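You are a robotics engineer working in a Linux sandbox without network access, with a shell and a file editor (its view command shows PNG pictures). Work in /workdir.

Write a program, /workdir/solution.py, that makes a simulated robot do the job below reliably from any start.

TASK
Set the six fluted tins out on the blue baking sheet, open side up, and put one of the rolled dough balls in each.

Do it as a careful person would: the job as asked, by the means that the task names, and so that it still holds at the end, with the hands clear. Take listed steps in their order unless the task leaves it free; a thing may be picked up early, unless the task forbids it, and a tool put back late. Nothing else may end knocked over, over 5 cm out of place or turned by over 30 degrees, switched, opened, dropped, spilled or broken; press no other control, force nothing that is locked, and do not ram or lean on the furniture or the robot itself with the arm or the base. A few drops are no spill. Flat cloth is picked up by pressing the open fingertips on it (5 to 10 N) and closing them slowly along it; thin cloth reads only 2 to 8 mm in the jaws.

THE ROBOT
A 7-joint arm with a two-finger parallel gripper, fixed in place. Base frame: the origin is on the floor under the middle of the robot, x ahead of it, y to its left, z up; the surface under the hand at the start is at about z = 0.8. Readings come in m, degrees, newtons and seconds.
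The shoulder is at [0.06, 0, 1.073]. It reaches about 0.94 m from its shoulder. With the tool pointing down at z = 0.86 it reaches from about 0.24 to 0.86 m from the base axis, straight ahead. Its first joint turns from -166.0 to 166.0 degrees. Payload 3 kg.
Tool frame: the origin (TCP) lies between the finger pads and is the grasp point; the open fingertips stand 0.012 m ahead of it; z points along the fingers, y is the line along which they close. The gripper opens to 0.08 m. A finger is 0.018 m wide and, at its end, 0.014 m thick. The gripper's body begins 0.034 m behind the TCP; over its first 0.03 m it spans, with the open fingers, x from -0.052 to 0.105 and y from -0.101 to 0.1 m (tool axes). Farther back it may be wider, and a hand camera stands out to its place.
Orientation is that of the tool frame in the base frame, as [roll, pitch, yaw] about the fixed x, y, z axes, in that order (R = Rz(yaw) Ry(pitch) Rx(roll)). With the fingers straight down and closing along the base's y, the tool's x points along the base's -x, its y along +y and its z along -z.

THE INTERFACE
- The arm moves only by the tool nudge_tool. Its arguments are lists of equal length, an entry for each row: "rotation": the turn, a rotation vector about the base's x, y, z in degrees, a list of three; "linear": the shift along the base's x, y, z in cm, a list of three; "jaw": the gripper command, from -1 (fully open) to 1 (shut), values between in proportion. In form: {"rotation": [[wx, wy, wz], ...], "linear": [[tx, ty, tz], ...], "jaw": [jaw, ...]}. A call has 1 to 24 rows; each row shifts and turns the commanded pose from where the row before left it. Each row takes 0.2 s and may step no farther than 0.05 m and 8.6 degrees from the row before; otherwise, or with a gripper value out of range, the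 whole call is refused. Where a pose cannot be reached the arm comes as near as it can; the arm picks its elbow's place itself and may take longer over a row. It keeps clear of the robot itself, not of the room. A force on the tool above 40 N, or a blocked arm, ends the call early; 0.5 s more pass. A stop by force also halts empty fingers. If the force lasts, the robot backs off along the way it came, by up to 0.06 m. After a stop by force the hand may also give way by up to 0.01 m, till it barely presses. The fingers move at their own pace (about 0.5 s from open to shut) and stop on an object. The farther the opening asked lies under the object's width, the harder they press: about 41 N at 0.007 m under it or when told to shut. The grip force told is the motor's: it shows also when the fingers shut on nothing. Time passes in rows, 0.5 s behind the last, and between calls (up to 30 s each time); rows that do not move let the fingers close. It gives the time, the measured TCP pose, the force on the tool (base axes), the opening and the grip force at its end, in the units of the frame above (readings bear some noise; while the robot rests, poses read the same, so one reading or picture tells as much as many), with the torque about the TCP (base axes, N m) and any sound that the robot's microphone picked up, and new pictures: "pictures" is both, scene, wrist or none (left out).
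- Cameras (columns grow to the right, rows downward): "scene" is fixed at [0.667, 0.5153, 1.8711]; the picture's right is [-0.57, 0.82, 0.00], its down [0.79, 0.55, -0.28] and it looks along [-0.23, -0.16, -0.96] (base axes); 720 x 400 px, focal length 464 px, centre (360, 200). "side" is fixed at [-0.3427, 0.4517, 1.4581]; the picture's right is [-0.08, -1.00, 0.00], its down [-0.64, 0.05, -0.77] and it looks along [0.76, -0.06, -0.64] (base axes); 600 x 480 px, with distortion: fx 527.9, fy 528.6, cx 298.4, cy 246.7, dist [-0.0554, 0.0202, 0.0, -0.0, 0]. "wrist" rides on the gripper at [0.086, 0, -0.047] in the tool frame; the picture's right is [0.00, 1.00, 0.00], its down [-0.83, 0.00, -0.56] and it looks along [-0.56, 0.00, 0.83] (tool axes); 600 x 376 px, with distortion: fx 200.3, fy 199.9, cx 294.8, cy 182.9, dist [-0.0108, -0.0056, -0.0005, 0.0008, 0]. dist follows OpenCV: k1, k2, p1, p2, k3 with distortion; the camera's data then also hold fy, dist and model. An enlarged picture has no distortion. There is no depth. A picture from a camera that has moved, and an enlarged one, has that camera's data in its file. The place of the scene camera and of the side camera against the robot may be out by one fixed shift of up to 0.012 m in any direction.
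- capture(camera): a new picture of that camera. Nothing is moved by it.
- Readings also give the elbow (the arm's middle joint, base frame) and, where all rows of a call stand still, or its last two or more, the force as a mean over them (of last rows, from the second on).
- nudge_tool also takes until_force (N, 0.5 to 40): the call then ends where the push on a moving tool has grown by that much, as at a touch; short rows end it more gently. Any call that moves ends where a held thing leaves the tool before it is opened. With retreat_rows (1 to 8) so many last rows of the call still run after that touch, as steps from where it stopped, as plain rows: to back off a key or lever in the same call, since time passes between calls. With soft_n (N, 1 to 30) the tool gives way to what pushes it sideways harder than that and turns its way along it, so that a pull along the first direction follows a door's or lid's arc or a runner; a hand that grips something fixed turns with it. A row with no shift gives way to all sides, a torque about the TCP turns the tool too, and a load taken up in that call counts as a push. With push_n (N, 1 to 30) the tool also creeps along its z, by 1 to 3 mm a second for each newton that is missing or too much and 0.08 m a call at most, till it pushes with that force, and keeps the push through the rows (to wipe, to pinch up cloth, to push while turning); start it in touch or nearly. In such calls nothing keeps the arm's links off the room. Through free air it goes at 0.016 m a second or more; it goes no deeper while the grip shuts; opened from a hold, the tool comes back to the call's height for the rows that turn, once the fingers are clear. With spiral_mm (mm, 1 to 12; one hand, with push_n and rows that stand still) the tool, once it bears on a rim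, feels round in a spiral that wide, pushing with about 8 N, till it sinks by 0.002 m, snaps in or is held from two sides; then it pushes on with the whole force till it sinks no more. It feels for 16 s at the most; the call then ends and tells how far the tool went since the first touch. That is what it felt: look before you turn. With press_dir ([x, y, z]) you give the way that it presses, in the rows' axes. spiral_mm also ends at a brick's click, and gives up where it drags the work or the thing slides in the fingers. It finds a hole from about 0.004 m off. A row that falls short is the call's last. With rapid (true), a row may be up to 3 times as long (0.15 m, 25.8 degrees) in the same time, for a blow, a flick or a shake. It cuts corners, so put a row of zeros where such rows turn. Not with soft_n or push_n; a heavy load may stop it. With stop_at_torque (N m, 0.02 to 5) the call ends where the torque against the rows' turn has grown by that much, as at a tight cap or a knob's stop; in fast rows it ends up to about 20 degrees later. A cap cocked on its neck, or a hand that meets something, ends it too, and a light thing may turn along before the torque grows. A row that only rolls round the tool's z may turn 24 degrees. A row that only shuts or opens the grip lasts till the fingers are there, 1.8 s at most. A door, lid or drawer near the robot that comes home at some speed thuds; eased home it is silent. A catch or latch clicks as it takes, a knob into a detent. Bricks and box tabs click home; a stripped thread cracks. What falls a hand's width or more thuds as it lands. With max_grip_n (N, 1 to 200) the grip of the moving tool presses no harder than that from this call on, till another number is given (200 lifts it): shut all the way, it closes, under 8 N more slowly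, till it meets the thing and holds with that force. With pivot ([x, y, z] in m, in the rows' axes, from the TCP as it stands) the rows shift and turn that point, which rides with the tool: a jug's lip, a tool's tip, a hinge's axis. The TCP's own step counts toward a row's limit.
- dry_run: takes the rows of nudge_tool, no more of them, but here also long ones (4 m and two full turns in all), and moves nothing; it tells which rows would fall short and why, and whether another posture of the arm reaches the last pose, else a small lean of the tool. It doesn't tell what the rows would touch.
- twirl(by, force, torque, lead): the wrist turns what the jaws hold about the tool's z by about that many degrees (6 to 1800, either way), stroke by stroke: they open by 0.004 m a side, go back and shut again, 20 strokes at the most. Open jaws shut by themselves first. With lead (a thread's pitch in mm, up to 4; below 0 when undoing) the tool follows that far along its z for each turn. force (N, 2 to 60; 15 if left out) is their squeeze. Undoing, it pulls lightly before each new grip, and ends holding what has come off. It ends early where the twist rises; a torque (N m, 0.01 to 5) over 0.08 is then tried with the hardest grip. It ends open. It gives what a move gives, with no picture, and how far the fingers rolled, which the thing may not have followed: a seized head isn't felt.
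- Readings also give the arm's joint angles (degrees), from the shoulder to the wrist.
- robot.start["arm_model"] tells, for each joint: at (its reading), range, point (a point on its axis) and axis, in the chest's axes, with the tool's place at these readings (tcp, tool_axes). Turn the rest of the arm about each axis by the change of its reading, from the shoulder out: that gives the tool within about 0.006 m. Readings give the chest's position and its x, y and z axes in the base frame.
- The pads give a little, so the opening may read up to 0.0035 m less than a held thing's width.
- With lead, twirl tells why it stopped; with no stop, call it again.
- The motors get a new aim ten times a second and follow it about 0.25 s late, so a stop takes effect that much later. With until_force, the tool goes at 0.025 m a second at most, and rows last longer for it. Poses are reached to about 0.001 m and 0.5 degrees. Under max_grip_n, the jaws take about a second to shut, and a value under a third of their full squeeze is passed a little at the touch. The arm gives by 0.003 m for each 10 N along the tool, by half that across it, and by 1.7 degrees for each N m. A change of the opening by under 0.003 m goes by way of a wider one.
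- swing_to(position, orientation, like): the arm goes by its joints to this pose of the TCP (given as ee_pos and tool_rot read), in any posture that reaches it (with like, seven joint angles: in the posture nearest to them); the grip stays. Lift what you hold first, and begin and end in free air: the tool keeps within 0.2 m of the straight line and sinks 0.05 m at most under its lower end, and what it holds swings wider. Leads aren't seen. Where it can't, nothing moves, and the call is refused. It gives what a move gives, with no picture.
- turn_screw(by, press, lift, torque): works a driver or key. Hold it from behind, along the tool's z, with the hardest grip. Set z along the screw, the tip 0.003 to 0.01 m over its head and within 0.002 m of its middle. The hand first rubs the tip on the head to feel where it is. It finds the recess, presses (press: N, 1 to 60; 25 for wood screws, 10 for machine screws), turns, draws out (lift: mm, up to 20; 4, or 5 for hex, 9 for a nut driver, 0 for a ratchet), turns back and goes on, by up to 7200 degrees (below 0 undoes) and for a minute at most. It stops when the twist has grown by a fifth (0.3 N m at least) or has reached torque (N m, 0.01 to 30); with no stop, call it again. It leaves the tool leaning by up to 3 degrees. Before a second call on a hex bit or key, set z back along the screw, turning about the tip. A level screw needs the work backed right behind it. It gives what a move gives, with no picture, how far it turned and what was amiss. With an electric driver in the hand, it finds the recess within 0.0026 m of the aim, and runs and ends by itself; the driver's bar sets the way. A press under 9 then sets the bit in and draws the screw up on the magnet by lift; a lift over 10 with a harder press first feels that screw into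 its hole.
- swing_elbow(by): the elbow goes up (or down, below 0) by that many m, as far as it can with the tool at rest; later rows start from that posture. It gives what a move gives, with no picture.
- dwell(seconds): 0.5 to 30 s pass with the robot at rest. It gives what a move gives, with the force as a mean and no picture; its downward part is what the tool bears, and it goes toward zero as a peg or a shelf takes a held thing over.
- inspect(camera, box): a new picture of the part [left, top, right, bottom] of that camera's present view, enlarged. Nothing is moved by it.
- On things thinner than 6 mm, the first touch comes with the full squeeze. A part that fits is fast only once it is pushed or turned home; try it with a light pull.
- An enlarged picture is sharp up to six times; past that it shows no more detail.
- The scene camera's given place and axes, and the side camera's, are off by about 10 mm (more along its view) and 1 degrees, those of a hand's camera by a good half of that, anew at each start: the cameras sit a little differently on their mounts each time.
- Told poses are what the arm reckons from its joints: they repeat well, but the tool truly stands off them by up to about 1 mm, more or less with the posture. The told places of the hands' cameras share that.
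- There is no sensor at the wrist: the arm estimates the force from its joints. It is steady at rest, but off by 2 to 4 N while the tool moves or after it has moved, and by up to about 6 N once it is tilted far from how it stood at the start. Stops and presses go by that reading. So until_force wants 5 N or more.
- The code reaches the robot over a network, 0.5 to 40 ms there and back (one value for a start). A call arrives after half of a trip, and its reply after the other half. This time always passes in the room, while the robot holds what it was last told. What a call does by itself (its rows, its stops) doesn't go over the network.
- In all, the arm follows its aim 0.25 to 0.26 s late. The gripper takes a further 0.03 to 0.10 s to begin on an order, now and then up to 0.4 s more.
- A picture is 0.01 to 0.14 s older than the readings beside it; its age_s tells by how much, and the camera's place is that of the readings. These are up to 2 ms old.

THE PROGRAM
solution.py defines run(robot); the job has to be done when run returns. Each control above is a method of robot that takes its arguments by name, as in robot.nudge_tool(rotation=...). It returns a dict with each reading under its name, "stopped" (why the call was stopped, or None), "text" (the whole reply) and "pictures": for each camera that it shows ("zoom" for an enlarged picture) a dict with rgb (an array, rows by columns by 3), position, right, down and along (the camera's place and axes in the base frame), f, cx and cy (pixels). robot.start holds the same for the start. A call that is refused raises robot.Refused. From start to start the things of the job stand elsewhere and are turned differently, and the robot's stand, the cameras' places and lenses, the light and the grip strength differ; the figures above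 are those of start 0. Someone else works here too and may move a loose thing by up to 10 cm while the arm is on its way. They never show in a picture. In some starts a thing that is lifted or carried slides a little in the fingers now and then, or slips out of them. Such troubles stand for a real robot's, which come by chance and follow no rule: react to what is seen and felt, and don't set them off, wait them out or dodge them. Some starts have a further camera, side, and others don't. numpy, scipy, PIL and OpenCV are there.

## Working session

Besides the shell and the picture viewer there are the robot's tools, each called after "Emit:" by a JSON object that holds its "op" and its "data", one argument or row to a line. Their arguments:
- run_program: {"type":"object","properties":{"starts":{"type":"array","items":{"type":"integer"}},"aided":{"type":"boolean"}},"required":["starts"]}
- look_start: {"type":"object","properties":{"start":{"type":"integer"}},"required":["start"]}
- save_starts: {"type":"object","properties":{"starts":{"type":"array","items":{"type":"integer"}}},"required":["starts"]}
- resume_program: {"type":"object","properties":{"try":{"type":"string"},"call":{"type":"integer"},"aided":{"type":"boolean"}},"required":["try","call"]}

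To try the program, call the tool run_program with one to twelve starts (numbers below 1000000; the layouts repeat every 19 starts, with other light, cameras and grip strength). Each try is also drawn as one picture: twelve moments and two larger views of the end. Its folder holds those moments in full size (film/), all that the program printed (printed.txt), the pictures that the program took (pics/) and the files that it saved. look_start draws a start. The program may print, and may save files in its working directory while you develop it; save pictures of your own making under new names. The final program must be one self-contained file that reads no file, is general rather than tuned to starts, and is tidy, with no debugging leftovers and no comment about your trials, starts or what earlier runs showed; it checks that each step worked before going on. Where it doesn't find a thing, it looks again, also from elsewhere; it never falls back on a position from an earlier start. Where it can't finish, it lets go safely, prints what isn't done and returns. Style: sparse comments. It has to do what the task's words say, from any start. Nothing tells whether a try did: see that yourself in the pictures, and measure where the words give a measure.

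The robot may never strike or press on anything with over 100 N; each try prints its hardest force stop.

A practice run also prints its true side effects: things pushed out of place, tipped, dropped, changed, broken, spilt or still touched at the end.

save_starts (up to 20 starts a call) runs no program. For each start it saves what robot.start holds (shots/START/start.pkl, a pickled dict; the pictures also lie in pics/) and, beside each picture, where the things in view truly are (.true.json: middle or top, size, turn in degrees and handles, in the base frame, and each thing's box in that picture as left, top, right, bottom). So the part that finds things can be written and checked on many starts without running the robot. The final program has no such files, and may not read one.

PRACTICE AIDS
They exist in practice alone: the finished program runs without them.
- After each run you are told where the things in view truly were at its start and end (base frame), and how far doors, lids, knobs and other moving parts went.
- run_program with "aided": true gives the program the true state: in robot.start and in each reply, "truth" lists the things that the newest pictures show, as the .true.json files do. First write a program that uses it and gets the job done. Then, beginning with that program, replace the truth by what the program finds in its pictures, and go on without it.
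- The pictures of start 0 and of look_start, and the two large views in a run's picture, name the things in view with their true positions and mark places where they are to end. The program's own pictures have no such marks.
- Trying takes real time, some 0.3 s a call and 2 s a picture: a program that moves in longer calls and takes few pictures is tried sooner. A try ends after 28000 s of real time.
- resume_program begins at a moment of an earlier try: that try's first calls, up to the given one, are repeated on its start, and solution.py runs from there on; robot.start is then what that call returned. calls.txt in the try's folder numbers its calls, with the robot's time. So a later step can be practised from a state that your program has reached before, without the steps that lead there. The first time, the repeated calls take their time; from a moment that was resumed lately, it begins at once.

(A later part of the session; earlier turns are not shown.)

```bash
cd /workdir && for r in 002_start0 003_start0 005_start0; do echo "=== $r"; cut -c1-150 runs/$r/printed.txt | grep -v '^ *$' | tail -n 75 | head -n 75 | awk 'NR<=60' ; done 2>/dev/null | head -150; grep -n "max_grip" runs/003_start0/solution.py runs/005_start0/solution.py | cut -c1-200
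```

```text
=== 002_start0
['Refused', 'start']
dict_keys(['stopped', 'text', 't', 'ee_pos', 'tool_rot', 'contact_force', 'torque', 'width', 'finger_force', 'joint angles', 'elbow', 'chest position'
<class 'list'> [{'name': 'blue baking sheet', 'centre': [0.672, 0.191, 0.804], 'size': [0.235, 0.34, 0.009], 'yaw': -45.0, 'tilt': 0, 'foot_top_z': [0
dict_keys(['stopped', 'text', '3.29 times; it has an f, cx and cy of its own', 'truth', 'pictures']) 3.29 times; it has an f, cx and cy of its own
{'position': array([-0.3427,  0.4517,  1.4581]), 'right': array([-0.0791, -0.9969,  0.    ]), 'down': array([-0.6404,  0.0508, -0.7663]), 'along': arr
{'position': array([0.667 , 0.5153, 1.8711]), 'right': array([-0.5707,  0.8211,  0.    ]), 'down': array([ 0.7877,  0.5475, -0.2826]), 'along': array(
{'position': array([0.3718, 0.3222, 1.1546]), 'right': array([-0.0032,  1.    , -0.0034]), 'down': array([0.8259, 0.0046, 0.5637]), 'along': array([ 0
t: 1.9
ee_pos: [0.5503, 0.3997, 0.9505]
tool_rot: [-179.9, -0.2, -134.8]
contact_force: [-1.1, 0.2, 0.5]
torque: [-0.12, -0.21, 0.14]
width: 0.08
finger_force: 0.0
joint angles: [36.0, 22.1, 3.5, 106.8, -1.9, 51.3, -4.8]
elbow: [0.215, 0.1191, 1.3349]
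joints allow a turn about the tool's z of: [130.0, -230.0]
chest position: [-0.0, 0.0, 1.0729]
chest axes: [[1.0, 0.0, 0.0001], [0.0, 1.0, 0.0001], [-0.0001, -0.0001, 1.0]]
dict_keys(['stopped', 'text', 't', 'ee_pos', 'tool_rot', 'contact_force', 'torque', 'width', 'finger_force', 'joint angles', 'elbow', "joints allow a 
{'stopped': None, 'text': 'would fall short: row 2 (row 2: the arm is stretched; short by 0.107 m and 0.0 degrees; no clear posture reaches the last p
t: 3.6
ee_pos: [0.5087, 0.4208, 0.8794]
tool_rot: [-179.9, 0.1, -135.1]
contact_force: [-1.9, -1.5, 1.4]
torque: [0.17, -0.32, 0.07]
width: 0.08
finger_force: 0.1
joint angles: [38.9, 25.9, 4.4, 113.0, -3.1, 41.0, 0.4]
elbow: [0.221, 0.1381, 1.321]
joints allow a turn about the tool's z of: [150.0, -240.0]
chest position: [0.0001, 0.0001, 1.0729]
chest axes: [[1.0, 0.0, 0.0], [0.0, 1.0, 0.0], [0.0, 0.0, 1.0]]
t: 7.3
ee_pos: [0.5087, 0.4213, 0.9004]
tool_rot: [-180.0, 0.1, -44.9]
contact_force: [-1.7, -0.4, -0.4]
torque: [-0.02, -0.2, 0.02]
width: 0.08
finger_force: 0.1
joint angles: [24.7, 25.2, 19.4, 112.4, -11.5, 44.3, -84.4]
elbow: [0.2351, 0.111, 1.326]
joints allow a turn about the tool's z of: [240.0, -150.0]
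chest position: [0.0001, 0.0001, 1.0729]
chest axes: [[1.0, 0.0, 0.0], [0.0, 1.0, 0.0], [0.0, 0.0, 1.0]]
taken
t: 8.5
ee_pos: [0.4002, 0.4495, 0.9292]
tool_rot: [179.9, 0.1, -45.1]
contact_force: [-0.3, -0.5, -0.3]
torque: [0.01, -0.02, 0.19]
width: 0.08
finger_force: 0.1
joint angles: [28.8, 14.8, 24.4, 123.4, -8.7, 43.5, -76.0]
elbow: [0.178, 0.1039, 1.3591]
joints allow a turn about the tool's z of: [200.0, -160.0]
chest position: [0.0002, 0.0001, 1.0729]
chest axes: [[1.0, 0.0, -0.0001], [0.0, 1.0, 0.0], [0.0001, 0.0, 1.0]]
t: 14.5
ee_pos: [0.6195, 0.2511, 1.0005]
=== 003_start0
     {'name': 'fluted tin', 'centre': [0.697, 0.166, 0.816], 'size': [0.062, 0.062, 0.023], 'yaw': 73.0, 'tilt': 0, 'foot_top_z': [0.804, 0.827]}
hover 18.7 [0.6251, 0.4424, 0.8808] [179.5, -0.3, 135.1] F [-1.1, -0.1, -0.3] w 0.08 0.0 None []
down 21.4 [0.6255, 0.443, 0.8274] [-179.9, 0.1, 135.1] F [-0.5, -1.4, 0.4] w 0.08 0.0 None []
grip 22.9 [0.6255, 0.4429, 0.8274] [-179.9, 0.1, 135.1] F [-0.6, -1.5, -0.1] w 0.0607 18.1 None ['mean force: [-0.56, -1.48, 0.02]']
     {'name': 'fluted tin', 'centre': [0.625, 0.443, 0.82], 'size': [0.062, 0.062, 0.023], 'yaw': -45.0, 'tilt': 0, 'foot_top_z': [0.808, 0.831]}
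lift 23.8 [0.625, 0.4429, 0.8746] [-179.8, 0.1, 135.1] F [1.6, 0.7, -1.7] w 0.0607 18.2 None []
     {'name': 'fluted tin', 'centre': [0.625, 0.443, 0.867], 'size': [0.062, 0.062, 0.023], 'yaw': -45.0, 'tilt': 0, 'foot_top_z': [0.855, 0.878]}
carry 25.5 [0.7702, 0.2411, 0.8759] [179.7, -0.2, 134.9] F [-0.7, -0.9, -0.4] w 0.0607 18.8 None []
     {'name': 'fluted tin', 'centre': [0.77, 0.241, 0.868], 'size': [0.062, 0.062, 0.023], 'yaw': -45.0, 'tilt': 1, 'foot_top_z': [0.856, 0.88]}
low 26.4 [0.7714, 0.2408, 0.8344] [-179.9, 0.0, 134.9] F [-2.8, -1.4, -0.9] w 0.0607 18.5 None []
touch 28.7 [0.7714, 0.2409, 0.8237] [-179.9, 0.0, 134.9] F [-0.6, -0.2, 0.9] w 0.0607 19.3 stopped in row 9: the force on the tool changed by as much 
     {'name': 'fluted tin', 'centre': [0.771, 0.241, 0.816], 'size': [0.062, 0.062, 0.023], 'yaw': -45.0, 'tilt': 0, 'foot_top_z': [0.804, 0.827]}
open 29.6 [0.7713, 0.2409, 0.8237] [-179.9, 0.0, 134.9] F [-0.5, -0.1, 0.6] w 0.0798 0.0 None ['mean force: [-0.45, -0.13, 0.59]']
up 30.5 [0.771, 0.2402, 0.8895] [-179.9, -0.1, 134.9] F [-1.4, 0.2, 0.8] w 0.0798 0.0 None []
     {'name': 'fluted tin', 'centre': [0.771, 0.241, 0.816], 'size': [0.062, 0.062, 0.023], 'yaw': -45.0, 'tilt': 0, 'foot_top_z': [0.804, 0.827]}
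hover 34.5 [0.605, 0.3366, 0.88] [179.7, -0.1, 135.4] F [-0.7, -1.1, -0.1] w 0.0798 0.0 None []
down 37.2 [0.6046, 0.3362, 0.8243] [-179.7, -0.2, 134.9] F [-1.9, 0.2, 1.8] w 0.0798 0.1 None []
grip 39.1 [0.6046, 0.3361, 0.8244] [-179.7, -0.2, 134.9] F [-1.8, 0.2, 1.7] w 0.0607 6.7 None ['mean force: [-1.79, 0.2, 1.68]']
     {'name': 'fluted tin', 'centre': [0.604, 0.336, 0.816], 'size': [0.062, 0.062, 0.023], 'yaw': 158.0, 'tilt': 13, 'foot_top_z': [0.796, 0.836]}
lift 40.1 [0.6051, 0.3359, 0.8743] [-180.0, -0.1, 134.9] F [-1.6, -1.9, -2.2] w 0.0607 6.6 None []
     {'name': 'fluted tin', 'centre': [0.605, 0.336, 0.866], 'size': [0.062, 0.062, 0.023], 'yaw': 158.0, 'tilt': 13, 'foot_top_z': [0.846, 0.886]}
carry 42.0 [0.6227, 0.0921, 0.875] [179.9, 0.2, 135.1] F [-0.2, 1.5, -0.6] w 0.0607 7.4 None []
     {'name': 'fluted tin', 'centre': [0.622, 0.092, 0.867], 'size': [0.062, 0.062, 0.023], 'yaw': 159.0, 'tilt': 12, 'foot_top_z': [0.847, 0.887]}
low 42.8 [0.6227, 0.0922, 0.8359] [-179.9, 0.2, 135.0] F [-1.7, 1.0, -1.3] w 0.0607 7.3 None []
touch 44.9 [0.6227, 0.0925, 0.8244] [-180.0, 0.0, 135.1] F [-0.6, 1.5, -0.6] w 0.0607 6.6 stopped in row 8: the force on the tool changed by as much a
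     {'name': 'fluted tin', 'centre': [0.624, 0.091, 0.816], 'size': [0.062, 0.062, 0.023], 'yaw': 158.0, 'tilt': 1, 'foot_top_z': [0.803, 0.829]}
open 46.2 [0.6227, 0.0926, 0.8244] [-180.0, 0.0, 135.1] F [-0.6, 1.7, -0.5] w 0.0798 0.1 None ['mean force: [-0.6, 1.64, -0.5]']
up 47.2 [0.6218, 0.0919, 0.8904] [-180.0, 0.0, 135.1] F [-0.7, -0.8, -0.1] w 0.0798 0.0 None []
     {'name': 'fluted tin', 'centre': [0.624, 0.091, 0.816], 'size': [0.062, 0.062, 0.023], 'yaw': 158.0, 'tilt': 0, 'foot_top_z': [0.804, 0.827]}
down 55.8 [0.4579, 0.5362, 0.8258] [-179.8, -0.2, -45.2] F [-1.6, 1.8, 0.7] w 0.0798 0.1 None []
grip 59.1 [0.4579, 0.5363, 0.8257] [-179.8, -0.2, -45.2] F [-1.5, 0.8, 1.1] w 0.037 2.3 None ['mean force: [-1.62, 1.62, 0.86]']
     {'name': 'dough ball', 'centre': [0.458, 0.536, 0.821], 'top_z': 0.843}
lift 62.0 [0.4585, 0.536, 0.8854] [-180.0, 0.3, -44.7] F [0.0, -2.8, -3.7] w 0.0232 2.3 None []
     {'name': 'dough ball', 'centre': [0.459, 0.536, 0.879], 'top_z': 0.904}
carry 67.1 [0.6412, 0.2534, 0.885] [-179.9, 0.0, 91.9] F [-1.0, 1.4, -1.8] w 0.0151 3.8 None ['out of reach, approached as far as the arm can: row 18 
     {'name': 'fluted tin', 'centre': [0.697, 0.166, 0.816], 'size': [0.062, 0.062, 0.023], 'yaw': 73.0, 'tilt': 0, 'foot_top_z': [0.804, 0.827]}
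low 68.5 [0.6412, 0.2534, 0.8848] [-179.9, 0.0, 92.4] F [-1.1, 1.1, -1.4] w 0.015 3.9 None ['out of reach, approached as far as the arm can: row 1 (ro
touch 81.9 [0.641, 0.2372, 0.8775] [178.7, 0.7, 92.4] F [-0.4, 1.6, 0.7] w 0.0149 3.4 None []
     {'name': 'fluted tin', 'centre': [0.697, 0.166, 0.816], 'size': [0.062, 0.062, 0.023], 'yaw': 73.0, 'tilt': 0, 'foot_top_z': [0.804, 0.827]}
open 83.1 [0.6411, 0.2372, 0.8775] [178.7, 0.7, 92.4] F [-0.5, 1.4, 1.6] w 0.08 0.0 None ['mean force: [-0.5, 1.55, 1.44]']
up 83.8 [0.6411, 0.2373, 0.8775] [178.7, 0.7, 92.4] F [-0.4, 1.3, 1.6] w 0.08 0.0 None ['out of reach, approached as far as the arm can: row 1 (row 1:
     {'name': 'fluted tin', 'centre': [0.697, 0.166, 0.816], 'size': [0.062, 0.062, 0.023], 'yaw': 73.0, 'tilt': 0, 'foot_top_z': [0.804, 0.827]}
down 91.5 [0.3989, 0.5869, 0.8257] [-180.0, -0.1, -45.0] F [0.0, 0.3, 4.8] w 0.08 0.1 None []
grip 95.4 [0.3987, 0.587, 0.8256] [-179.9, 0.2, -44.9] F [-2.3, 0.8, 2.7] w 0.0316 3.7 None ['mean force: [-1.35, 0.42, 2.12]']
     {'name': 'dough ball', 'centre': [0.399, 0.587, 0.822], 'top_z': 0.845}
lift 98.3 [0.3985, 0.5867, 0.885] [-180.0, -0.3, -44.9] F [-0.5, -1.1, -2.7] w 0.0184 4.0 None []
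     {'name': 'dough ball', 'centre': [0.399, 0.586, 0.88], 'top_z': 0.906}
carry 102.6 [0.5739, 0.1993, 0.8847] [179.8, 0.2, 95.6] F [-2.0, 0.9, -1.1] w 0.0151 3.1 None ['out of reach, approached as far as the arm can: row 19
     {'name': 'fluted tin', 'centre': [0.624, 0.091, 0.816], 'size': [0.062, 0.062, 0.023], 'yaw': 158.0, 'tilt': 0, 'foot_top_z': [0.804, 0.827]}
low 103.3 [0.5738, 0.1996, 0.8847] [179.8, 0.3, 95.5] F [-2.1, 0.8, -1.5] w 0.0151 3.6 None ['out of reach, approached as far as the arm can: row 1 (r
touch 106.6 [0.5716, 0.198, 0.8828] [180.0, 0.4, 96.0] F [-1.7, -0.2, -1.5] w 0.0114 6.1 None ['out of reach, approached as far as the arm can: row 2 
     {'name': 'fluted tin', 'centre': [0.624, 0.091, 0.816], 'size': [0.062, 0.062, 0.023], 'yaw': 158.0, 'tilt': 0, 'foot_top_z': [0.804, 0.827]}
open 107.8 [0.5716, 0.1981, 0.8828] [179.5, 0.2, 96.0] F [-2.4, 0.2, 0.2] w 0.08 0.0 None ['mean force: [-2.29, 0.07, -0.27]']
up 108.5 [0.5707, 0.1976, 0.8827] [179.5, 0.2, 96.0] F [-2.0, -0.2, -0.7] w 0.08 0.1 None ['out of reach, approached as far as the arm can: row 1 (row
     {'name': 'fluted tin', 'centre': [0.624, 0.091, 0.816], 'size': [0.062, 0.062, 0.023], 'yaw': 158.0, 'tilt': 0, 'foot_top_z': [0.804, 0.827]}
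(462, 178) [0.23114724 0.51385551 0.82      ]
(457, 146) [0.16720618 0.46077894 0.82      ]
(484, 137) [0.10882665 0.50286422 0.82      ]
(487, 164) [0.16597516 0.54489615 0.82      ]
(483, 202) [0.25416388 0.58567798 0.82      ]
=== 005_start0
low 28.8 [0.5877, 0.1068, 0.8332] F [-1.0, -0.8, -0.1] w 0.0479 0.0 None []
open 29.7 [0.5877, 0.1064, 0.8329] F [-1.1, -0.3, 0.5] w 0.0658 0.1 None []
up 30.6 [0.5864, 0.1064, 0.8901] F [-1.5, 0.3, 0.5] w 0.0658 0.1 None []
===== [0.399, 0.587] 0.05408935925191474 0.007 200
     [0.399, 0.587, 0.82] 0.841 0.0575 0.0547
down 36.7 [0.3995, 0.5869, 0.8263] F [-1.6, 0.3, 1.2] w 0.0679 0.1 None []
grip 37.7 [0.3996, 0.5869, 0.8263] F [-1.9, 0.0, 1.1] w 0.0473 0.1 None []
     [0.399, 0.587, 0.821] 0.842 0.0564 0.0559
lift 40.3 [0.3993, 0.5868, 0.8796] F [-1.4, -1.1, -3.2] w 0.0471 0.4 None []
     [0.399, 0.587, 0.871] 0.893 0.0565 0.0556
dwell 43.9 [0.3993, 0.5868, 0.8794] F [-1.3, -0.7, -3.0] w 0.0469 0.7 None []
carry 46.6 [0.6437, 0.1614, 0.8794] F [-1.7, 0.8, -0.1] w 0.0469 0.7 None []
     [0.643, 0.162, 0.87] 0.892 0.0569 0.0558
dwell 55.1 [0.6432, 0.1624, 0.8792] F [-1.7, 0.8, 0.5] w 0.0469 1.1 None []
low 56.0 [0.6434, 0.1638, 0.8338] F [-1.3, 0.6, 1.5] w 0.0469 0.6 None []
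     [0.643, 0.164, 0.825] 0.847 0.056 0.0562
open 57.0 [0.6434, 0.1636, 0.8333] F [-1.0, 0.5, 1.5] w 0.0681 0.2 None []
up 57.9 [0.6435, 0.1636, 0.89] F [-1.6, -1.9, -2.6] w 0.0681 0.0 None []
     [0.643, 0.164, 0.825] 0.846 0.057 0.0557
===== [0.343, 0.545] 0.04546948696199786 0.012 1
     [0.343, 0.545, 0.817] 0.835 0.0471 0.0479
down 65.1 [0.3432, 0.5456, 0.826] F [-1.0, -1.3, 0.2] w 0.0587 0.0 None []
grip 67.0 [0.3433, 0.5455, 0.8259] F [-1.1, -0.7, -1.1] w 0.04 0.4 None []
     [0.343, 0.545, 0.818] 0.836 0.0473 0.0466
lift 69.7 [0.3431, 0.5447, 0.8797] F [-0.8, -2.4, -1.9] w 0.0362 1.2 None []
     [0.343, 0.545, 0.869] 0.887 0.0472 0.0482
dwell 73.2 [0.3431, 0.5444, 0.8797] F [-0.3, -2.2, -0.9] w 0.0333 0.1 None []
runs/003_start0/solution.py:34:        show('grip',a.grip(1,max_grip_n=F,pictures='wrist')); near(a.last,p)
runs/003_start0/solution.py:51:        show('grip',a.grip(1,max_grip_n=F,pictures='wrist')); near(a.last,p)
runs/005_start0/solution.py:43:        a.go([*p,0.89],R,pictures='wrist',max_grip_n=F); near(a.last,p)
```

```bash
cd /workdir && ls && cat mk.sh && wc -l src/* && cat src/p1_vision.py
```

```text
base.py
colstat.py
core.py
h2.py
mk.sh
mont.py
pics
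replay.py
runs
sh.py
sh2.py
shots
solution.py
sq.py
src
start0
t1.py
t2.py
t3.py
t4.py
tmp
v1.py
v2.py
#!/bin/bash
cd /workdir
cat src/p1_vision.py src/p2_motion.py src/p3_job.py > core.py
if [ "$1" = final ]; then cp core.py solution.py; else cat core.py src/dev.py > solution.py; fi
python3 -c "import solution"
   59 src/dev.py
  395 src/p1_vision.py
  123 src/p2_motion.py
  529 src/p3_job.py
 1106 total
"""Sets six fluted tins out on the blue baking sheet and puts a rolled dough ball in each."""
from dataclasses import dataclass, field, replace

import cv2
import numpy as np
from scipy import ndimage
from scipy.cluster.hierarchy import fclusterdata
from scipy.optimize import least_squares
from scipy.spatial.transform import Rotation

TINS = 6
TABLE = 0.80
SHEET_FLOOR = TABLE + 0.004
SHOULDER = np.array([0.06, 0.0, 1.073])
UP = np.array([0.0, 0.0, 1.0])
CAMERA_ON_TOOL = np.array([0.086, 0.0, -0.047])
FINGERTIP = 0.012

# Sizes as the outlines show them; a tin's place is the middle of its rim.
TIN_RADIUS, TIN_HEIGHT = 0.0317, 0.023
BALL_RADIUS, BALL_SQUAT = 0.027, 0.85
NOMINAL_Z = {"tin": SHEET_FLOOR + TIN_HEIGHT, "ball": TABLE + 0.0172}
NOMINAL_RADIUS = {"tin": TIN_RADIUS, "ball": BALL_RADIUS}
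SPOKES = 48

CELL = 0.003
GRID = np.stack(np.meshgrid(np.arange(-0.35, 1.1, CELL), np.arange(-1.0, 1.05, CELL), indexing="ij"), -1)


def unit(v):
    return v / np.linalg.norm(v, axis=-1, keepdims=True)


def at_height(xy, z):
    xy = np.asarray(xy, float)[..., :2]
    return np.concatenate([xy, np.full(xy.shape[:-1] + (1,), z)], -1)


def apart(a, b):
    return float(np.hypot(a[0] - b[0], a[1] - b[1]))


def heading(degrees):
    a = np.radians(degrees)
    return np.stack([np.cos(a), np.sin(a), np.zeros_like(a)], -1)


def azimuth(point):
    return float(np.degrees(np.arctan2(point[1] - SHOULDER[1], point[0] - SHOULDER[0])))


def rings(centre, radii):
    """Points on level circles, spokes by radii."""
    return centre + heading(np.arange(SPOKES) * 360 / SPOKES)[:, None] * np.asarray(radii)[:, None]


def largest_patch(mask):
    labels, count = ndimage.label(mask)
    return labels == 1 + np.bincount(labels.ravel())[1:].argmax() if count else mask


# ---------------------------------------------------------------- pictures

def log_chroma(rgb):
    image = cv2.GaussianBlur(rgb.astype(np.float32), (0, 0), 0.8) + 4
    return np.log(image[..., 0] / image[..., 1]), np.log(image[..., 2] / image[..., 1]), image


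def grey_point(pictures):
    """A camera's colour cast: the chroma of the grey things in its pictures."""
    samples = []
    for picture in pictures:
        u, v, image = log_chroma(picture["rgb"])
        lit = (image.max(2) < 235) & (image.min(2) > 40)
        samples.append(np.c_[u[lit], v[lit]][::7])
    samples, grey = np.vstack(samples), np.array([0.03, -0.06])
    for radius in (0.16, 0.12, 0.08, 0.06):
        near = samples[np.linalg.norm(samples - grey, axis=1) < radius]
        if len(near) > 50:
            grey = np.median(near, 0)
    return grey


class View:
    """A picture with its camera's geometry and with colour scores that are positive inside a class."""

    def __init__(self, picture, grey, on_hand, mount=np.zeros(6)):
        self.told_origin = np.array(picture["position"], float)
        self.told_axes = Rotation.from_matrix([picture[k] for k in ("right", "down", "along")]).as_matrix()
        self.focal = np.array([picture["f"], picture.get("fy", picture["f"])], float)
        self.middle = np.array([picture["cx"], picture["cy"]], float)
        self.dist = np.array(picture.get("dist", np.zeros(5)), float)
        self.set_mount(mount)
        u, v, _ = log_chroma(picture["rgb"])
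        u, v = u - np.float32(grey[0]), v - np.float32(grey[1])
        self.rows, self.columns = u.shape
        self.finger_row = self.rows * 0.635 if on_hand else self.rows - 2
        self.score = {
            "ball": np.minimum(-(u + v) - 0.075, 0.5 * (u - v) - 0.15),
            "tin": 0.18 - np.hypot(u, v),
            "sheet": 0.5 * (v - u) - 0.11,
            "table": np.minimum(u - 0.2, np.maximum(u + v - 0.05, u - 0.45)),
            "board": np.minimum(0.12 - np.abs(u - 0.29), 0.055 - np.abs(u + v + 0.01)),
        }
        self.score["ground"] = np.maximum.reduce([self.score[k] for k in ("sheet", "table", "board")])

    def set_mount(self, mount):
        self.origin = self.told_origin + mount[:3] @ self.told_axes
        self.axes = Rotation.from_rotvec(mount[3:]).as_matrix() @ self.told_axes

    def pixels(self, points):
        local = (points - self.origin) @ self.axes.T
        depth = np.maximum(local[..., 2], 1e-4)
        x, y = np.clip(local[..., 0] / depth, -2, 2), np.clip(local[..., 1] / depth, -1.3, 1.3)
        k1, k2, p1, p2, k3 = self.dist
        rr = x * x + y * y
        radial = 1 + rr * (k1 + rr * (k2 + rr * k3))
        bent = np.stack([x * radial + 2 * p1 * x * y + p2 * (rr + 2 * x * x),
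                         y * radial + 2 * p2 * x * y + p1 * (rr + 2 * y * y)], -1)
        return (bent * self.focal + self.middle).astype(np.float32)

    def sample(self, image, points):
        """The image's values at a 2-d array of points, and which of them are in view above the fingers."""
        pixels = self.pixels(points)
        column, row = pixels[..., 0], pixels[..., 1]
        seen = (column > 1) & (column < self.columns - 2) & (row > 1) & (row < self.finger_row)
        return cv2.remap(image, pixels, None, cv2.INTER_LINEAR, borderMode=cv2.BORDER_REPLICATE), seen

    def share(self, colour, points):
        """The share of the points that show this colour; nan if most are out of view."""
        score, seen = self.sample(self.score[colour], points)
        return float((score[seen] > 0).mean()) if seen.mean() > 0.5 else np.nan

    def slant(self, point):
        """How far from the vertical a point is seen, in degrees."""
        return float(np.degrees(np.arccos(unit(self.origin - point)[2])))

    def pixel_size(self, point):
        return np.linalg.norm(point - self.origin) / self.focal[0]

    def scatter(self, point):
        return 0.001 + 1.2 * self.pixel_size(point)


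@dataclass(eq=False)
class Thing:
    """A tin or a ball, with the outlines (view, rays in the camera's axes) that it is fitted to."""
    kind: str
    centre: np.ndarray
    radius: float
    normal: np.ndarray = field(default_factory=UP.copy)
    outlines: list = field(default_factory=list)
    filled: bool = False

    @property
    def lean(self):
        return float(np.degrees(np.arccos(self.normal[2])))

    def misfit(self, view, rays):
        """Distances in m from the model's outline to the rays."""
        rays, offset = rays @ view.axes, self.centre - view.origin
        radius = self.radius + 0.25 * view.pixel_size(self.centre)
        if self.kind == "ball":
            stretch = np.array([1, 1, 1 / BALL_SQUAT])
            return np.linalg.norm(np.cross(unit(rays * stretch), offset * stretch), axis=1) - radius
        hits = rays * (offset @ self.normal / np.minimum(rays @ self.normal, -0.05))[:, None]
        return np.linalg.norm(hits - offset, axis=1) - radius

    def residuals(self):
        """Misfits in units of their scatter, then the priors on height, size and lean."""
        parts = [self.misfit(view, rays) / view.scatter(self.centre) for view, rays in self.outlines]
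        rise = self.centre[2] - NOMINAL_Z[self.kind]
        if self.kind == "ball":
            return np.concatenate(parts + [[rise / 0.001, (self.radius - BALL_RADIUS) / 0.006]])
        return np.concatenate(parts + [[rise / 0.005, (self.radius - TIN_RADIUS) / 0.0004], self.normal[:2] / 0.15])

    def pack(self):
        values = np.r_[self.centre, self.radius]
        return np.r_[values, 0.03 * self.normal[:2] / self.normal[2]] if self.kind == "tin" else values

    def unpack(self, values):
        self.centre, self.radius = values[:3].copy(), float(values[3])
        if self.kind == "tin":
            self.normal = unit(np.r_[values[4:6] / 0.03, 1])

    def fit(self):
        def residuals(values):
            self.unpack(values)
            return self.residuals()
        self.unpack(least_squares(residuals, self.pack(), loss="soft_l1", f_scale=0.6, x_scale=0.01, max_nfev=25).x)

    def distance(self, points):
        """Signed distance of points from the thing, taken to reach down to the table."""
        across = np.hypot(points[..., 0] - self.centre[0], points[..., 1] - self.centre[1])
        above = points[..., 2] - self.centre[2]
        if self.kind == "ball":
            return np.hypot(across, np.maximum(above, 0) / BALL_SQUAT) - self.radius
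        top = (points - self.centre) @ self.normal - (0.02 if self.filled else 0)
        return np.maximum(across - TIN_RADIUS, top)


def trace(view, thing, score):
    """Rays, in the camera's axes, to where the score falls off along each spoke."""
    reach = np.arange(0.45, 1.85, 0.02) * NOMINAL_RADIUS[thing.kind]
    values, seen = view.sample(score, rings(thing.centre, reach))
    first = ndimage.minimum_filter1d(values < 0, 7, axis=1, origin=-3).argmax(1)
    beyond = np.arange(len(reach)) - first[:, None]
    window = (beyond > -6) & (beyond < (14 if thing.kind == "ball" else 5))
    fall = np.maximum(-np.gradient(values, axis=1), 0) ** 3 * window
    found = (first > 0) & (seen | (beyond > 4)).all(1) & (fall.sum(1) > 0)
    edge = fall[found] @ reach / fall[found].sum(1)
    points = thing.centre + rings(np.zeros(3), [1.0])[found, 0] * edge[:, None]
    return unit(points - view.origin) @ view.axes.T


def outline_at(view, kind, xy, score):
    """The round thing whose colour covers this place, or None."""
    thing = Thing(kind, at_height(xy, NOMINAL_Z[kind]), NOMINAL_RADIUS[kind])
    for _ in range(2):
        rays = trace(view, thing, score)
        if len(rays) < 0.55 * SPOKES:
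            return None
        thing.outlines = [(view, rays)]
        thing.fit()
    slack, smallest, largest = (0.001, 0.028, 0.035) if kind == "tin" else (0.002, 0.02, 0.035)
    close = np.abs(thing.misfit(view, rays)) < slack + 0.7 * view.scatter(thing.centre)
    if close.sum() < 0.62 * SPOKES or not smallest < thing.radius < largest:
        return None
    if abs(thing.centre[2] - NOMINAL_Z[kind]) > 0.03:
        return None
    thing.outlines = [(view, rays[close])]
    return thing


def find_round(view, kind, score=None, slant=52):
    """All tins or balls that the view shows from no farther off the vertical than slant."""
    score = view.score[kind] if score is None else score
    span = (view.origin[2] - TABLE) * np.tan(np.radians(slant)) + 0.06
    near = np.abs(GRID - view.origin[:2]) < span
    points = at_height(GRID[near[:, 0, 0]][:, near[0, :, 1]], NOMINAL_Z[kind])
    values, seen = view.sample(score, points)
    mask = (ndimage.gaussian_filter(np.clip(values, -0.08, 0.08), 0.8) > 0) & seen
    if kind == "ball":
        holes, _ = ndimage.label(~mask)
        mask |= np.bincount(holes.ravel())[holes] < 60
    depth = ndimage.gaussian_filter(cv2.distanceTransform(mask.astype(np.uint8), cv2.DIST_L2, 5), 1.0) * CELL
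    peaks = (depth == ndimage.maximum_filter(depth, 9)) & (depth > 0.014) & (depth < 0.04)
    things = []
    for point in points[peaks][np.argsort(-depth[peaks])]:
        if view.slant(point) < slant and all(apart(point, t.centre) > 0.03 for t in things):
            thing = outline_at(view, kind, point, score)
            if thing and all(apart(thing.centre, t.centre) > 0.03 for t in things):
                things.append(thing)
    return things


def sightings(view):
    return find_round(view, "tin") + find_round(view, "ball")


def merge(seen):
    """Joins the sightings of each thing from several views."""
    things = []
    for new in sorted(seen, key=lambda t: t.outlines[0][0].slant(t.centre)):
        match = [t for t in things if t.kind == new.kind and apart(t.centre, new.centre) < 0.03]
        if match:
            match[0].outlines += new.outlines
        else:
            things.append(replace(new, outlines=list(new.outlines)))
    return things


def calibrate(views, things, shift, turn, refit):
    """Finds how a camera truly sits, given how far it may be out: its views then agree with the things.

    With refit, the things are fitted along with it.
    """
    loose = things if refit else []
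    ends = np.cumsum([6] + [len(t.pack()) for t in loose])

    def residuals(values):
        for view in views:
            view.set_mount(values[:6])
        for thing, start, end in zip(loose, ends, ends[1:]):
            thing.unpack(values[start:end])
        return np.concatenate([values[:6] / np.repeat([shift, turn], 3)] + [t.residuals() for t in things])

    rows = np.cumsum([6] + [len(t.residuals()) for t in things])
    pattern = np.zeros((rows[-1], ends[-1]), bool)
    pattern[:, :6] = True
    for k in range(len(loose)):
        pattern[rows[k]:rows[k + 1], ends[k]:ends[k + 1]] = True
    values = least_squares(residuals, np.concatenate([np.zeros(6)] + [t.pack() for t in loose]), loss="soft_l1",
                           f_scale=0.6, x_scale=0.01, jac_sparsity=pattern, max_nfev=30).x
    residuals(values)
    return values[:6]


@dataclass
class Sheet:
    centre: np.ndarray
    axes: np.ndarray
    half: np.ndarray

    @classmethod
    def find(cls, views):
        """The rectangle round the largest blue patch; its first axis is the long one."""
        points = at_height(GRID, SHEET_FLOOR + 0.002)
        blue = np.zeros(GRID.shape[:2], bool)
        for view in views:
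            score, seen = view.sample(view.score["sheet"], points)
            steep = np.linalg.norm(GRID - view.origin[:2], axis=-1) < 1.5 * (view.origin[2] - TABLE)
            blue |= (score > 0) & seen & steep
        patch = largest_patch(ndimage.binary_opening(blue, iterations=3))
        if patch.sum() * CELL ** 2 < 0.02:
            return None
        centre, size, angle = cv2.minAreaRect(GRID[patch].astype(np.float32))
        angle += 90 * (size[1] > size[0])
        return cls(at_height(centre, SHEET_FLOOR), heading(np.array([angle, angle + 90])), np.sort(size)[::-1] / 2)

    def slots(self):
        along, across = 0.6 * self.half[0], 0.41 * self.half[1]
        return [self.centre + np.array([i * along, j * across]) @ self.axes + TIN_HEIGHT * UP
                for i in (-1, 0, 1) for j in (-1, 1)]

    def margin(self, point):
        """How far a point lies inside the sheet's edge."""
        return float((self.half - np.abs(self.axes @ (point - self.centre))).min())

    def has_moved(self, view):
        steps = np.linspace(-1, 1, 25)[:, None]
        border = np.vstack([steps * way + side * way[::-1] for way in np.eye(2) for side in (-1, 1)])[None]
        inner, seen_inner = view.sample(view.score["table"], self.centre + border * (self.half - 0.016) @ self.axes)
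        outer, seen_outer = view.sample(view.score["sheet"], self.centre + border * (self.half + 0.016) @ self.axes)
        return ((inner > 0) & seen_inner).sum() + ((outer > 0) & seen_outer).sum() > 10


class Relief:
    """The fixed things on the table: whatever space no view has looked through down to the table."""
    STEP = 2 * CELL
    LEVELS = TABLE + np.arange(0.002, 0.2, STEP)
    TALLEST = TABLE + 0.14

    def __init__(self, views, things):
        grid = GRID[::2, ::2]
        self.corner = np.r_[grid[0, 0], self.LEVELS[0]]
        levels = self.LEVELS[(self.LEVELS > TABLE + 0.012) & (self.LEVELS < self.TALLEST)]
        solid = np.ones(grid.shape[:2] + levels.shape, bool)
        bare, raised = np.zeros((2,) + grid.shape[:2])
        for view in views:
            covered = self.cover(view, things)
            clear = (cv2.GaussianBlur(view.score["ground"], (0, 0), 1.0) > 0) | covered
            clear = cv2.erode(clear.astype(np.float32), np.ones((3, 3)))
            for k, z in enumerate(levels):
                values, seen = view.sample(clear, at_height(grid, z))
                solid[..., k] &= ~(seen & (values > 0.9))
            for votes, colour, z in ((bare, "table", TABLE), (raised, "board", TABLE + 0.008),
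                                     (raised, "sheet", TABLE + 0.008)):
                values, seen = view.sample(view.score[colour] - covered, at_height(grid, z))
                votes += (seen & (values > 0)) / np.linalg.norm(at_height(grid, z) - view.origin, axis=-1) ** 2
        top = np.zeros(grid.shape[:2], np.uint8)
        corners = np.argwhere(largest_patch(ndimage.binary_opening(bare + raised > 0, iterations=2)))
        cv2.fillConvexPoly(top, cv2.convexHull(corners[:, ::-1].astype(np.int32)), 1)
        self.inset = ndimage.distance_transform_edt(top) * self.STEP
        standing = ndimage.binary_opening(solid[..., :4].any(-1) & (self.inset > 0.03), np.ones((2, 2)))
        solid[..., 4:] = np.logical_and.accumulate(solid[..., 3:], -1)[..., 1:]
        self.heights = np.where(standing, (solid * levels).max(-1) + self.STEP / 2, 0)
        inside = self.LEVELS < self.heights[..., None]
        self.field = (ndimage.distance_transform_edt(~inside) - ndimage.distance_transform_edt(inside)) * self.STEP
        self.field -= np.sign(self.field) * self.STEP / 2
        nearest = ndimage.distance_transform_edt(bare + raised == 0, return_distances=False, return_indices=True)
        self.floor = TABLE + 0.009 * ndimage.binary_opening((raised > bare)[tuple(nearest)], iterations=2)

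    @staticmethod
    def cover(view, things):
        """The pixels that the tins and balls take up."""
        covered = np.zeros((view.rows, view.columns), np.uint8)
        for thing in things:
            layers = ((0.003, 1.1), (-TIN_HEIGHT, 0.85)) if thing.kind == "tin" else (
                (-0.015, 0.95), (0, 1.14), (0.013, 1.0), (0.025, 0.55))
            hull = view.pixels(np.vstack([rings(thing.centre + z * UP, [r * thing.radius])[:, 0] for z, r in layers]))
            if (thing.centre - view.origin) @ view.axes[2] > 0.08:
                cv2.fillConvexPoly(covered, cv2.convexHull(hull.round().astype(np.int32)), 1)
        return covered > 0

    def read(self, table, points):
        index = (points - self.corner)[..., :table.ndim] / self.STEP
        return ndimage.map_coordinates(table, np.moveaxis(index, -1, 0), order=1, mode="nearest")

    def inset_at(self, point):
        """How far a point lies inside the table's edge."""
        return float(self.read(self.inset, point[None])[0])

    def is_free(self, point):
        return self.inset_at(point) > 0.01 and self.read(self.field, point[None])[0] > 0.004
```

```bash
cd /workdir && cat src/p2_motion.py src/dev.py
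```

```text
# ---------------------------------------------------------------- the arm

class Stuck(Exception):
    pass


@dataclass(frozen=True, eq=False)
class Pose:
    """A tool pose: yaw is where the hand camera looks, tilt swings the fingertips that way."""
    position: np.ndarray
    yaw: float
    tilt: float = 0.0

    @property
    def axes(self):
        return Rotation.from_euler("yz", [-self.tilt, self.yaw], degrees=True).as_matrix() * [-1, 1, -1]

    @property
    def stretch(self):
        """The distance from the shoulder to the wrist; 0.72 m is a straight arm."""
        tool = self.axes[:, 2]
        flange = self.position - 0.21 * tool - SHOULDER
        return float(np.linalg.norm(flange - 0.088 * unit(flange - (flange @ tool) * tool)))

    def at(self, z):
        return replace(self, position=at_height(self.position, z))

    def place(self, points):
        return self.position + points @ self.axes.T

    def towards(self, goal, step=0.045, turn=8.0):
        count = int(np.ceil(max(np.linalg.norm(goal.position - self.position) / step,
                                np.hypot(goal.yaw - self.yaw, goal.tilt - self.tilt) / turn, 1)))
        return [Pose(self.position + (goal.position - self.position) * k, self.yaw + (goal.yaw - self.yaw) * k,
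                     self.tilt + (goal.tilt - self.tilt) * k) for k in np.arange(1, count + 1) / count]


def yaws_at(point):
    """The yaws that the last joint allows at this place."""
    return azimuth(point) + np.arange(-105, 196, 5.0)


def block(x, y, z, step=0.009):
    spans = [np.linspace(low, high, int(np.ceil((high - low) / step)) + 1) for low, high in (x, y, z)]
    return np.stack(np.meshgrid(*spans), -1).reshape(-1, 3)


BODY = np.vstack([block((-0.052, 0.035), (-0.1, 0.1), (-0.034, -0.034), 0.0125),
                  block((0.04, 0.105), (-0.025, 0.025), (-0.034, -0.034), 0.0125)])


def fingers(opening):
    points = block((-0.009, 0.009), (0, 1), (-0.034, FINGERTIP), 0.009)
    points = points[np.isin(points[:, 1], (0, 1))]
    points[:, 1] = opening / 2 + points[:, 1] * (0.014 + 0.28 * (FINGERTIP - points[:, 2]))
    return np.vstack([points, points * [1, -1, 1]])


class Arm:
    def __init__(self, robot):
        self.robot = robot
        self.reading = robot.start
        self.jaw = -1.0
        self.yaw = azimuth(robot.start["ee_pos"]) - robot.start["joint angles"][6]

    @property
    def axes(self):
        return Rotation.from_euler("xyz", self.reading["tool_rot"], degrees=True).as_matrix()

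    @property
    def pose(self):
        side, tool = self.axes[:, 1], self.axes[:, 2]
        yaw = np.degrees(np.arctan2(-side[0], side[1]))
        yaw += 360 * round((self.yaw - yaw) / 360)
        return Pose(np.array(self.reading["ee_pos"], float), yaw, np.degrees(np.arctan2(tool @ heading(yaw), -tool[2])))

    def move(self, *goals, pictures="none", step=0.045, **options):
        """Goes through the poses in straight lines; tells whether the last one was reached."""
        path = [self.pose]
        for goal in goals:
            path += path[-1].towards(goal, step)
        path = path[1:]
        while path:
            part, path = path[:24], path[24:]
            positions = np.array([self.reading["ee_pos"]] + [p.position for p in part])
            turns = Rotation.from_matrix([self.axes] + [p.axes for p in part])
            rotation = (turns[1:] * turns[:-1].inv()).as_rotvec(degrees=True)
            linear = 100 * np.diff(positions, axis=0)
            rotation *= 8.5 / np.maximum(np.linalg.norm(rotation, axis=1, keepdims=True), 8.5)
            linear *= 4.95 / np.maximum(np.linalg.norm(linear, axis=1, keepdims=True), 4.95)
            before = self.pose.yaw
            self.reading = self.robot.nudge_tool(rotation=rotation.tolist(), linear=linear.tolist(),
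                                                 jaw=[self.jaw] * len(part), pictures="none" if path else pictures,
                                                 **options)
            self.yaw = (before + part[-1].yaw) / 2
            self.yaw = self.pose.yaw
            if self.reading["stopped"] or np.linalg.norm(self.pose.position - part[-1].position) > 0.008:
                return False
        return True

    def lower(self, goal, force):
        """Sinks slowly to the pose or to a touch; gives how far above the pose it ended."""
        for _ in range(3):
            before = self.pose.position[2]
            if self.move(goal, step=0.005, until_force=force) or before - self.pose.position[2] < 0.002:
                break
            if self.pose.position[2] - goal.position[2] < 0.006:
                break
        return self.pose.position[2] - goal.position[2]

    def aim_jaws(self, opening):
        self.jaw = float(np.clip(1 - opening / 0.04, -1, 1))

    def set_jaws(self, opening, force=200):
        self.aim_jaws(opening)
        self.reading = self.robot.nudge_tool(rotation=[[0, 0, 0]], linear=[[0, 0, 0]], jaw=[self.jaw],
                                             max_grip_n=force, pictures="none")

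    def picture(self, camera):
        pictures = self.reading.get("pictures") or {}
        return pictures[camera] if camera in pictures else self.robot.capture(camera=camera)["pictures"][camera]


# ---------------------------------------------------------------- DEV ONLY
import pickle, time, traceback
_run = run
_LOG = []
def _log(*a):
    _LOG.append(' '.join(str(x) for x in a))
def _f(v): return np.round(np.asarray(v, float), 4).tolist()
class _Spy:
    def __init__(s, robot):
        s._r = robot; s.start = robot.start; s.Refused = robot.Refused; s.rec = [('start', {}, dict(robot.start))]; s.n = 0
    def __getattr__(s, name):
        def call(**k):
            r = getattr(s._r, name)(**k); s.n += 1
            s.rec.append((name, k, dict(r)))
            if name == 'nudge_tool':
                _log(f"  #{s.n} t={r['t']:.1f} rows={len(k['jaw'])}", _f(r['ee_pos']), 'w=%.4f ff=%.1f' % (r['width'], r['finger_force']), 'F', np.round(r['contact_force'], 1).tolist(),
                     'j7=%.0f' % r['joint angles'][6], {a: b for a, b in k.items() if a not in ('rotation', 'linear', 'jaw') and b != 'none'}, r['stopped'] or '', 'OUT OF REACH' if 'out of reach' in r['text'] else '')
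            return r
        return call
def _show(x):
    if isinstance(x, Thing): return f"{x.kind}{_f(x.centre)} r={x.radius:.4f} lean={x.lean:.0f} n={len(x.outlines)}{' filled' if x.filled else ''}"
    if isinstance(x, Pose): return f"pose{_f(x.position)} yaw={x.yaw:.0f} rel={x.yaw - azimuth(x.position):.0f} tilt={x.tilt:.0f} L={x.stretch:.3f}"
    if isinstance(x, np.ndarray): return str(_f(x))
    if isinstance(x, list): return f'[{len(x)}]'
    if isinstance(x, float): return f'{x:.4f}'
    return ''
_COUNT = {}
def _wrap(name):
    fn = getattr(Job, name)
    def w(self, *a, **k):
        _COUNT[name] = _COUNT.get(name, 0) + 1
        _log(name, *[_show(x) for x in a])
        before = list(self.things)
        r = fn(self, *a, **k)
        if name in ('survey', 'measure_sheet'):
            _log('   mount', _f(self.mount), 'sheet', _f(self.sheet.centre), _f(self.sheet.half))
            for t in self.things:
                if name == 'survey' or t.kind == 'tin': _log('     ', _show(t))
        if name == 'observe':
            for t in before:
                if t not in self.things: _log('     gone', _show(t))
            for t in self.things:
                if t not in before: _log('     new', _show(t))
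        return r
    setattr(Job, name, w)
for _n in ('survey', 'measure_sheet', 'look_at', 'observe', 'move_tin', 'pick_and_place_tin', 'move_ball', 'pick_and_place_ball', 'search', 'withdraw'): _wrap(_n)
def run(robot):
    spy = _Spy(robot); t0 = time.time()
    try:
        _run(spy)
    except Exception:
        print(traceback.format_exc()[-900:])
    finally:
        open('log.txt', 'w').write('\n'.join(_LOG) + '\n')
        pickle.dump(spy.rec, open('rec.pkl', 'wb'))
        c = _COUNT
        print(f"calls {spy.n} tin {c.get('pick_and_place_tin',0)}/{c.get('move_tin',0)} ball {c.get('pick_and_place_ball',0)}/{c.get('move_ball',0)} looks {c.get('look_at',0)} real {time.time()-t0:.0f}s")
```

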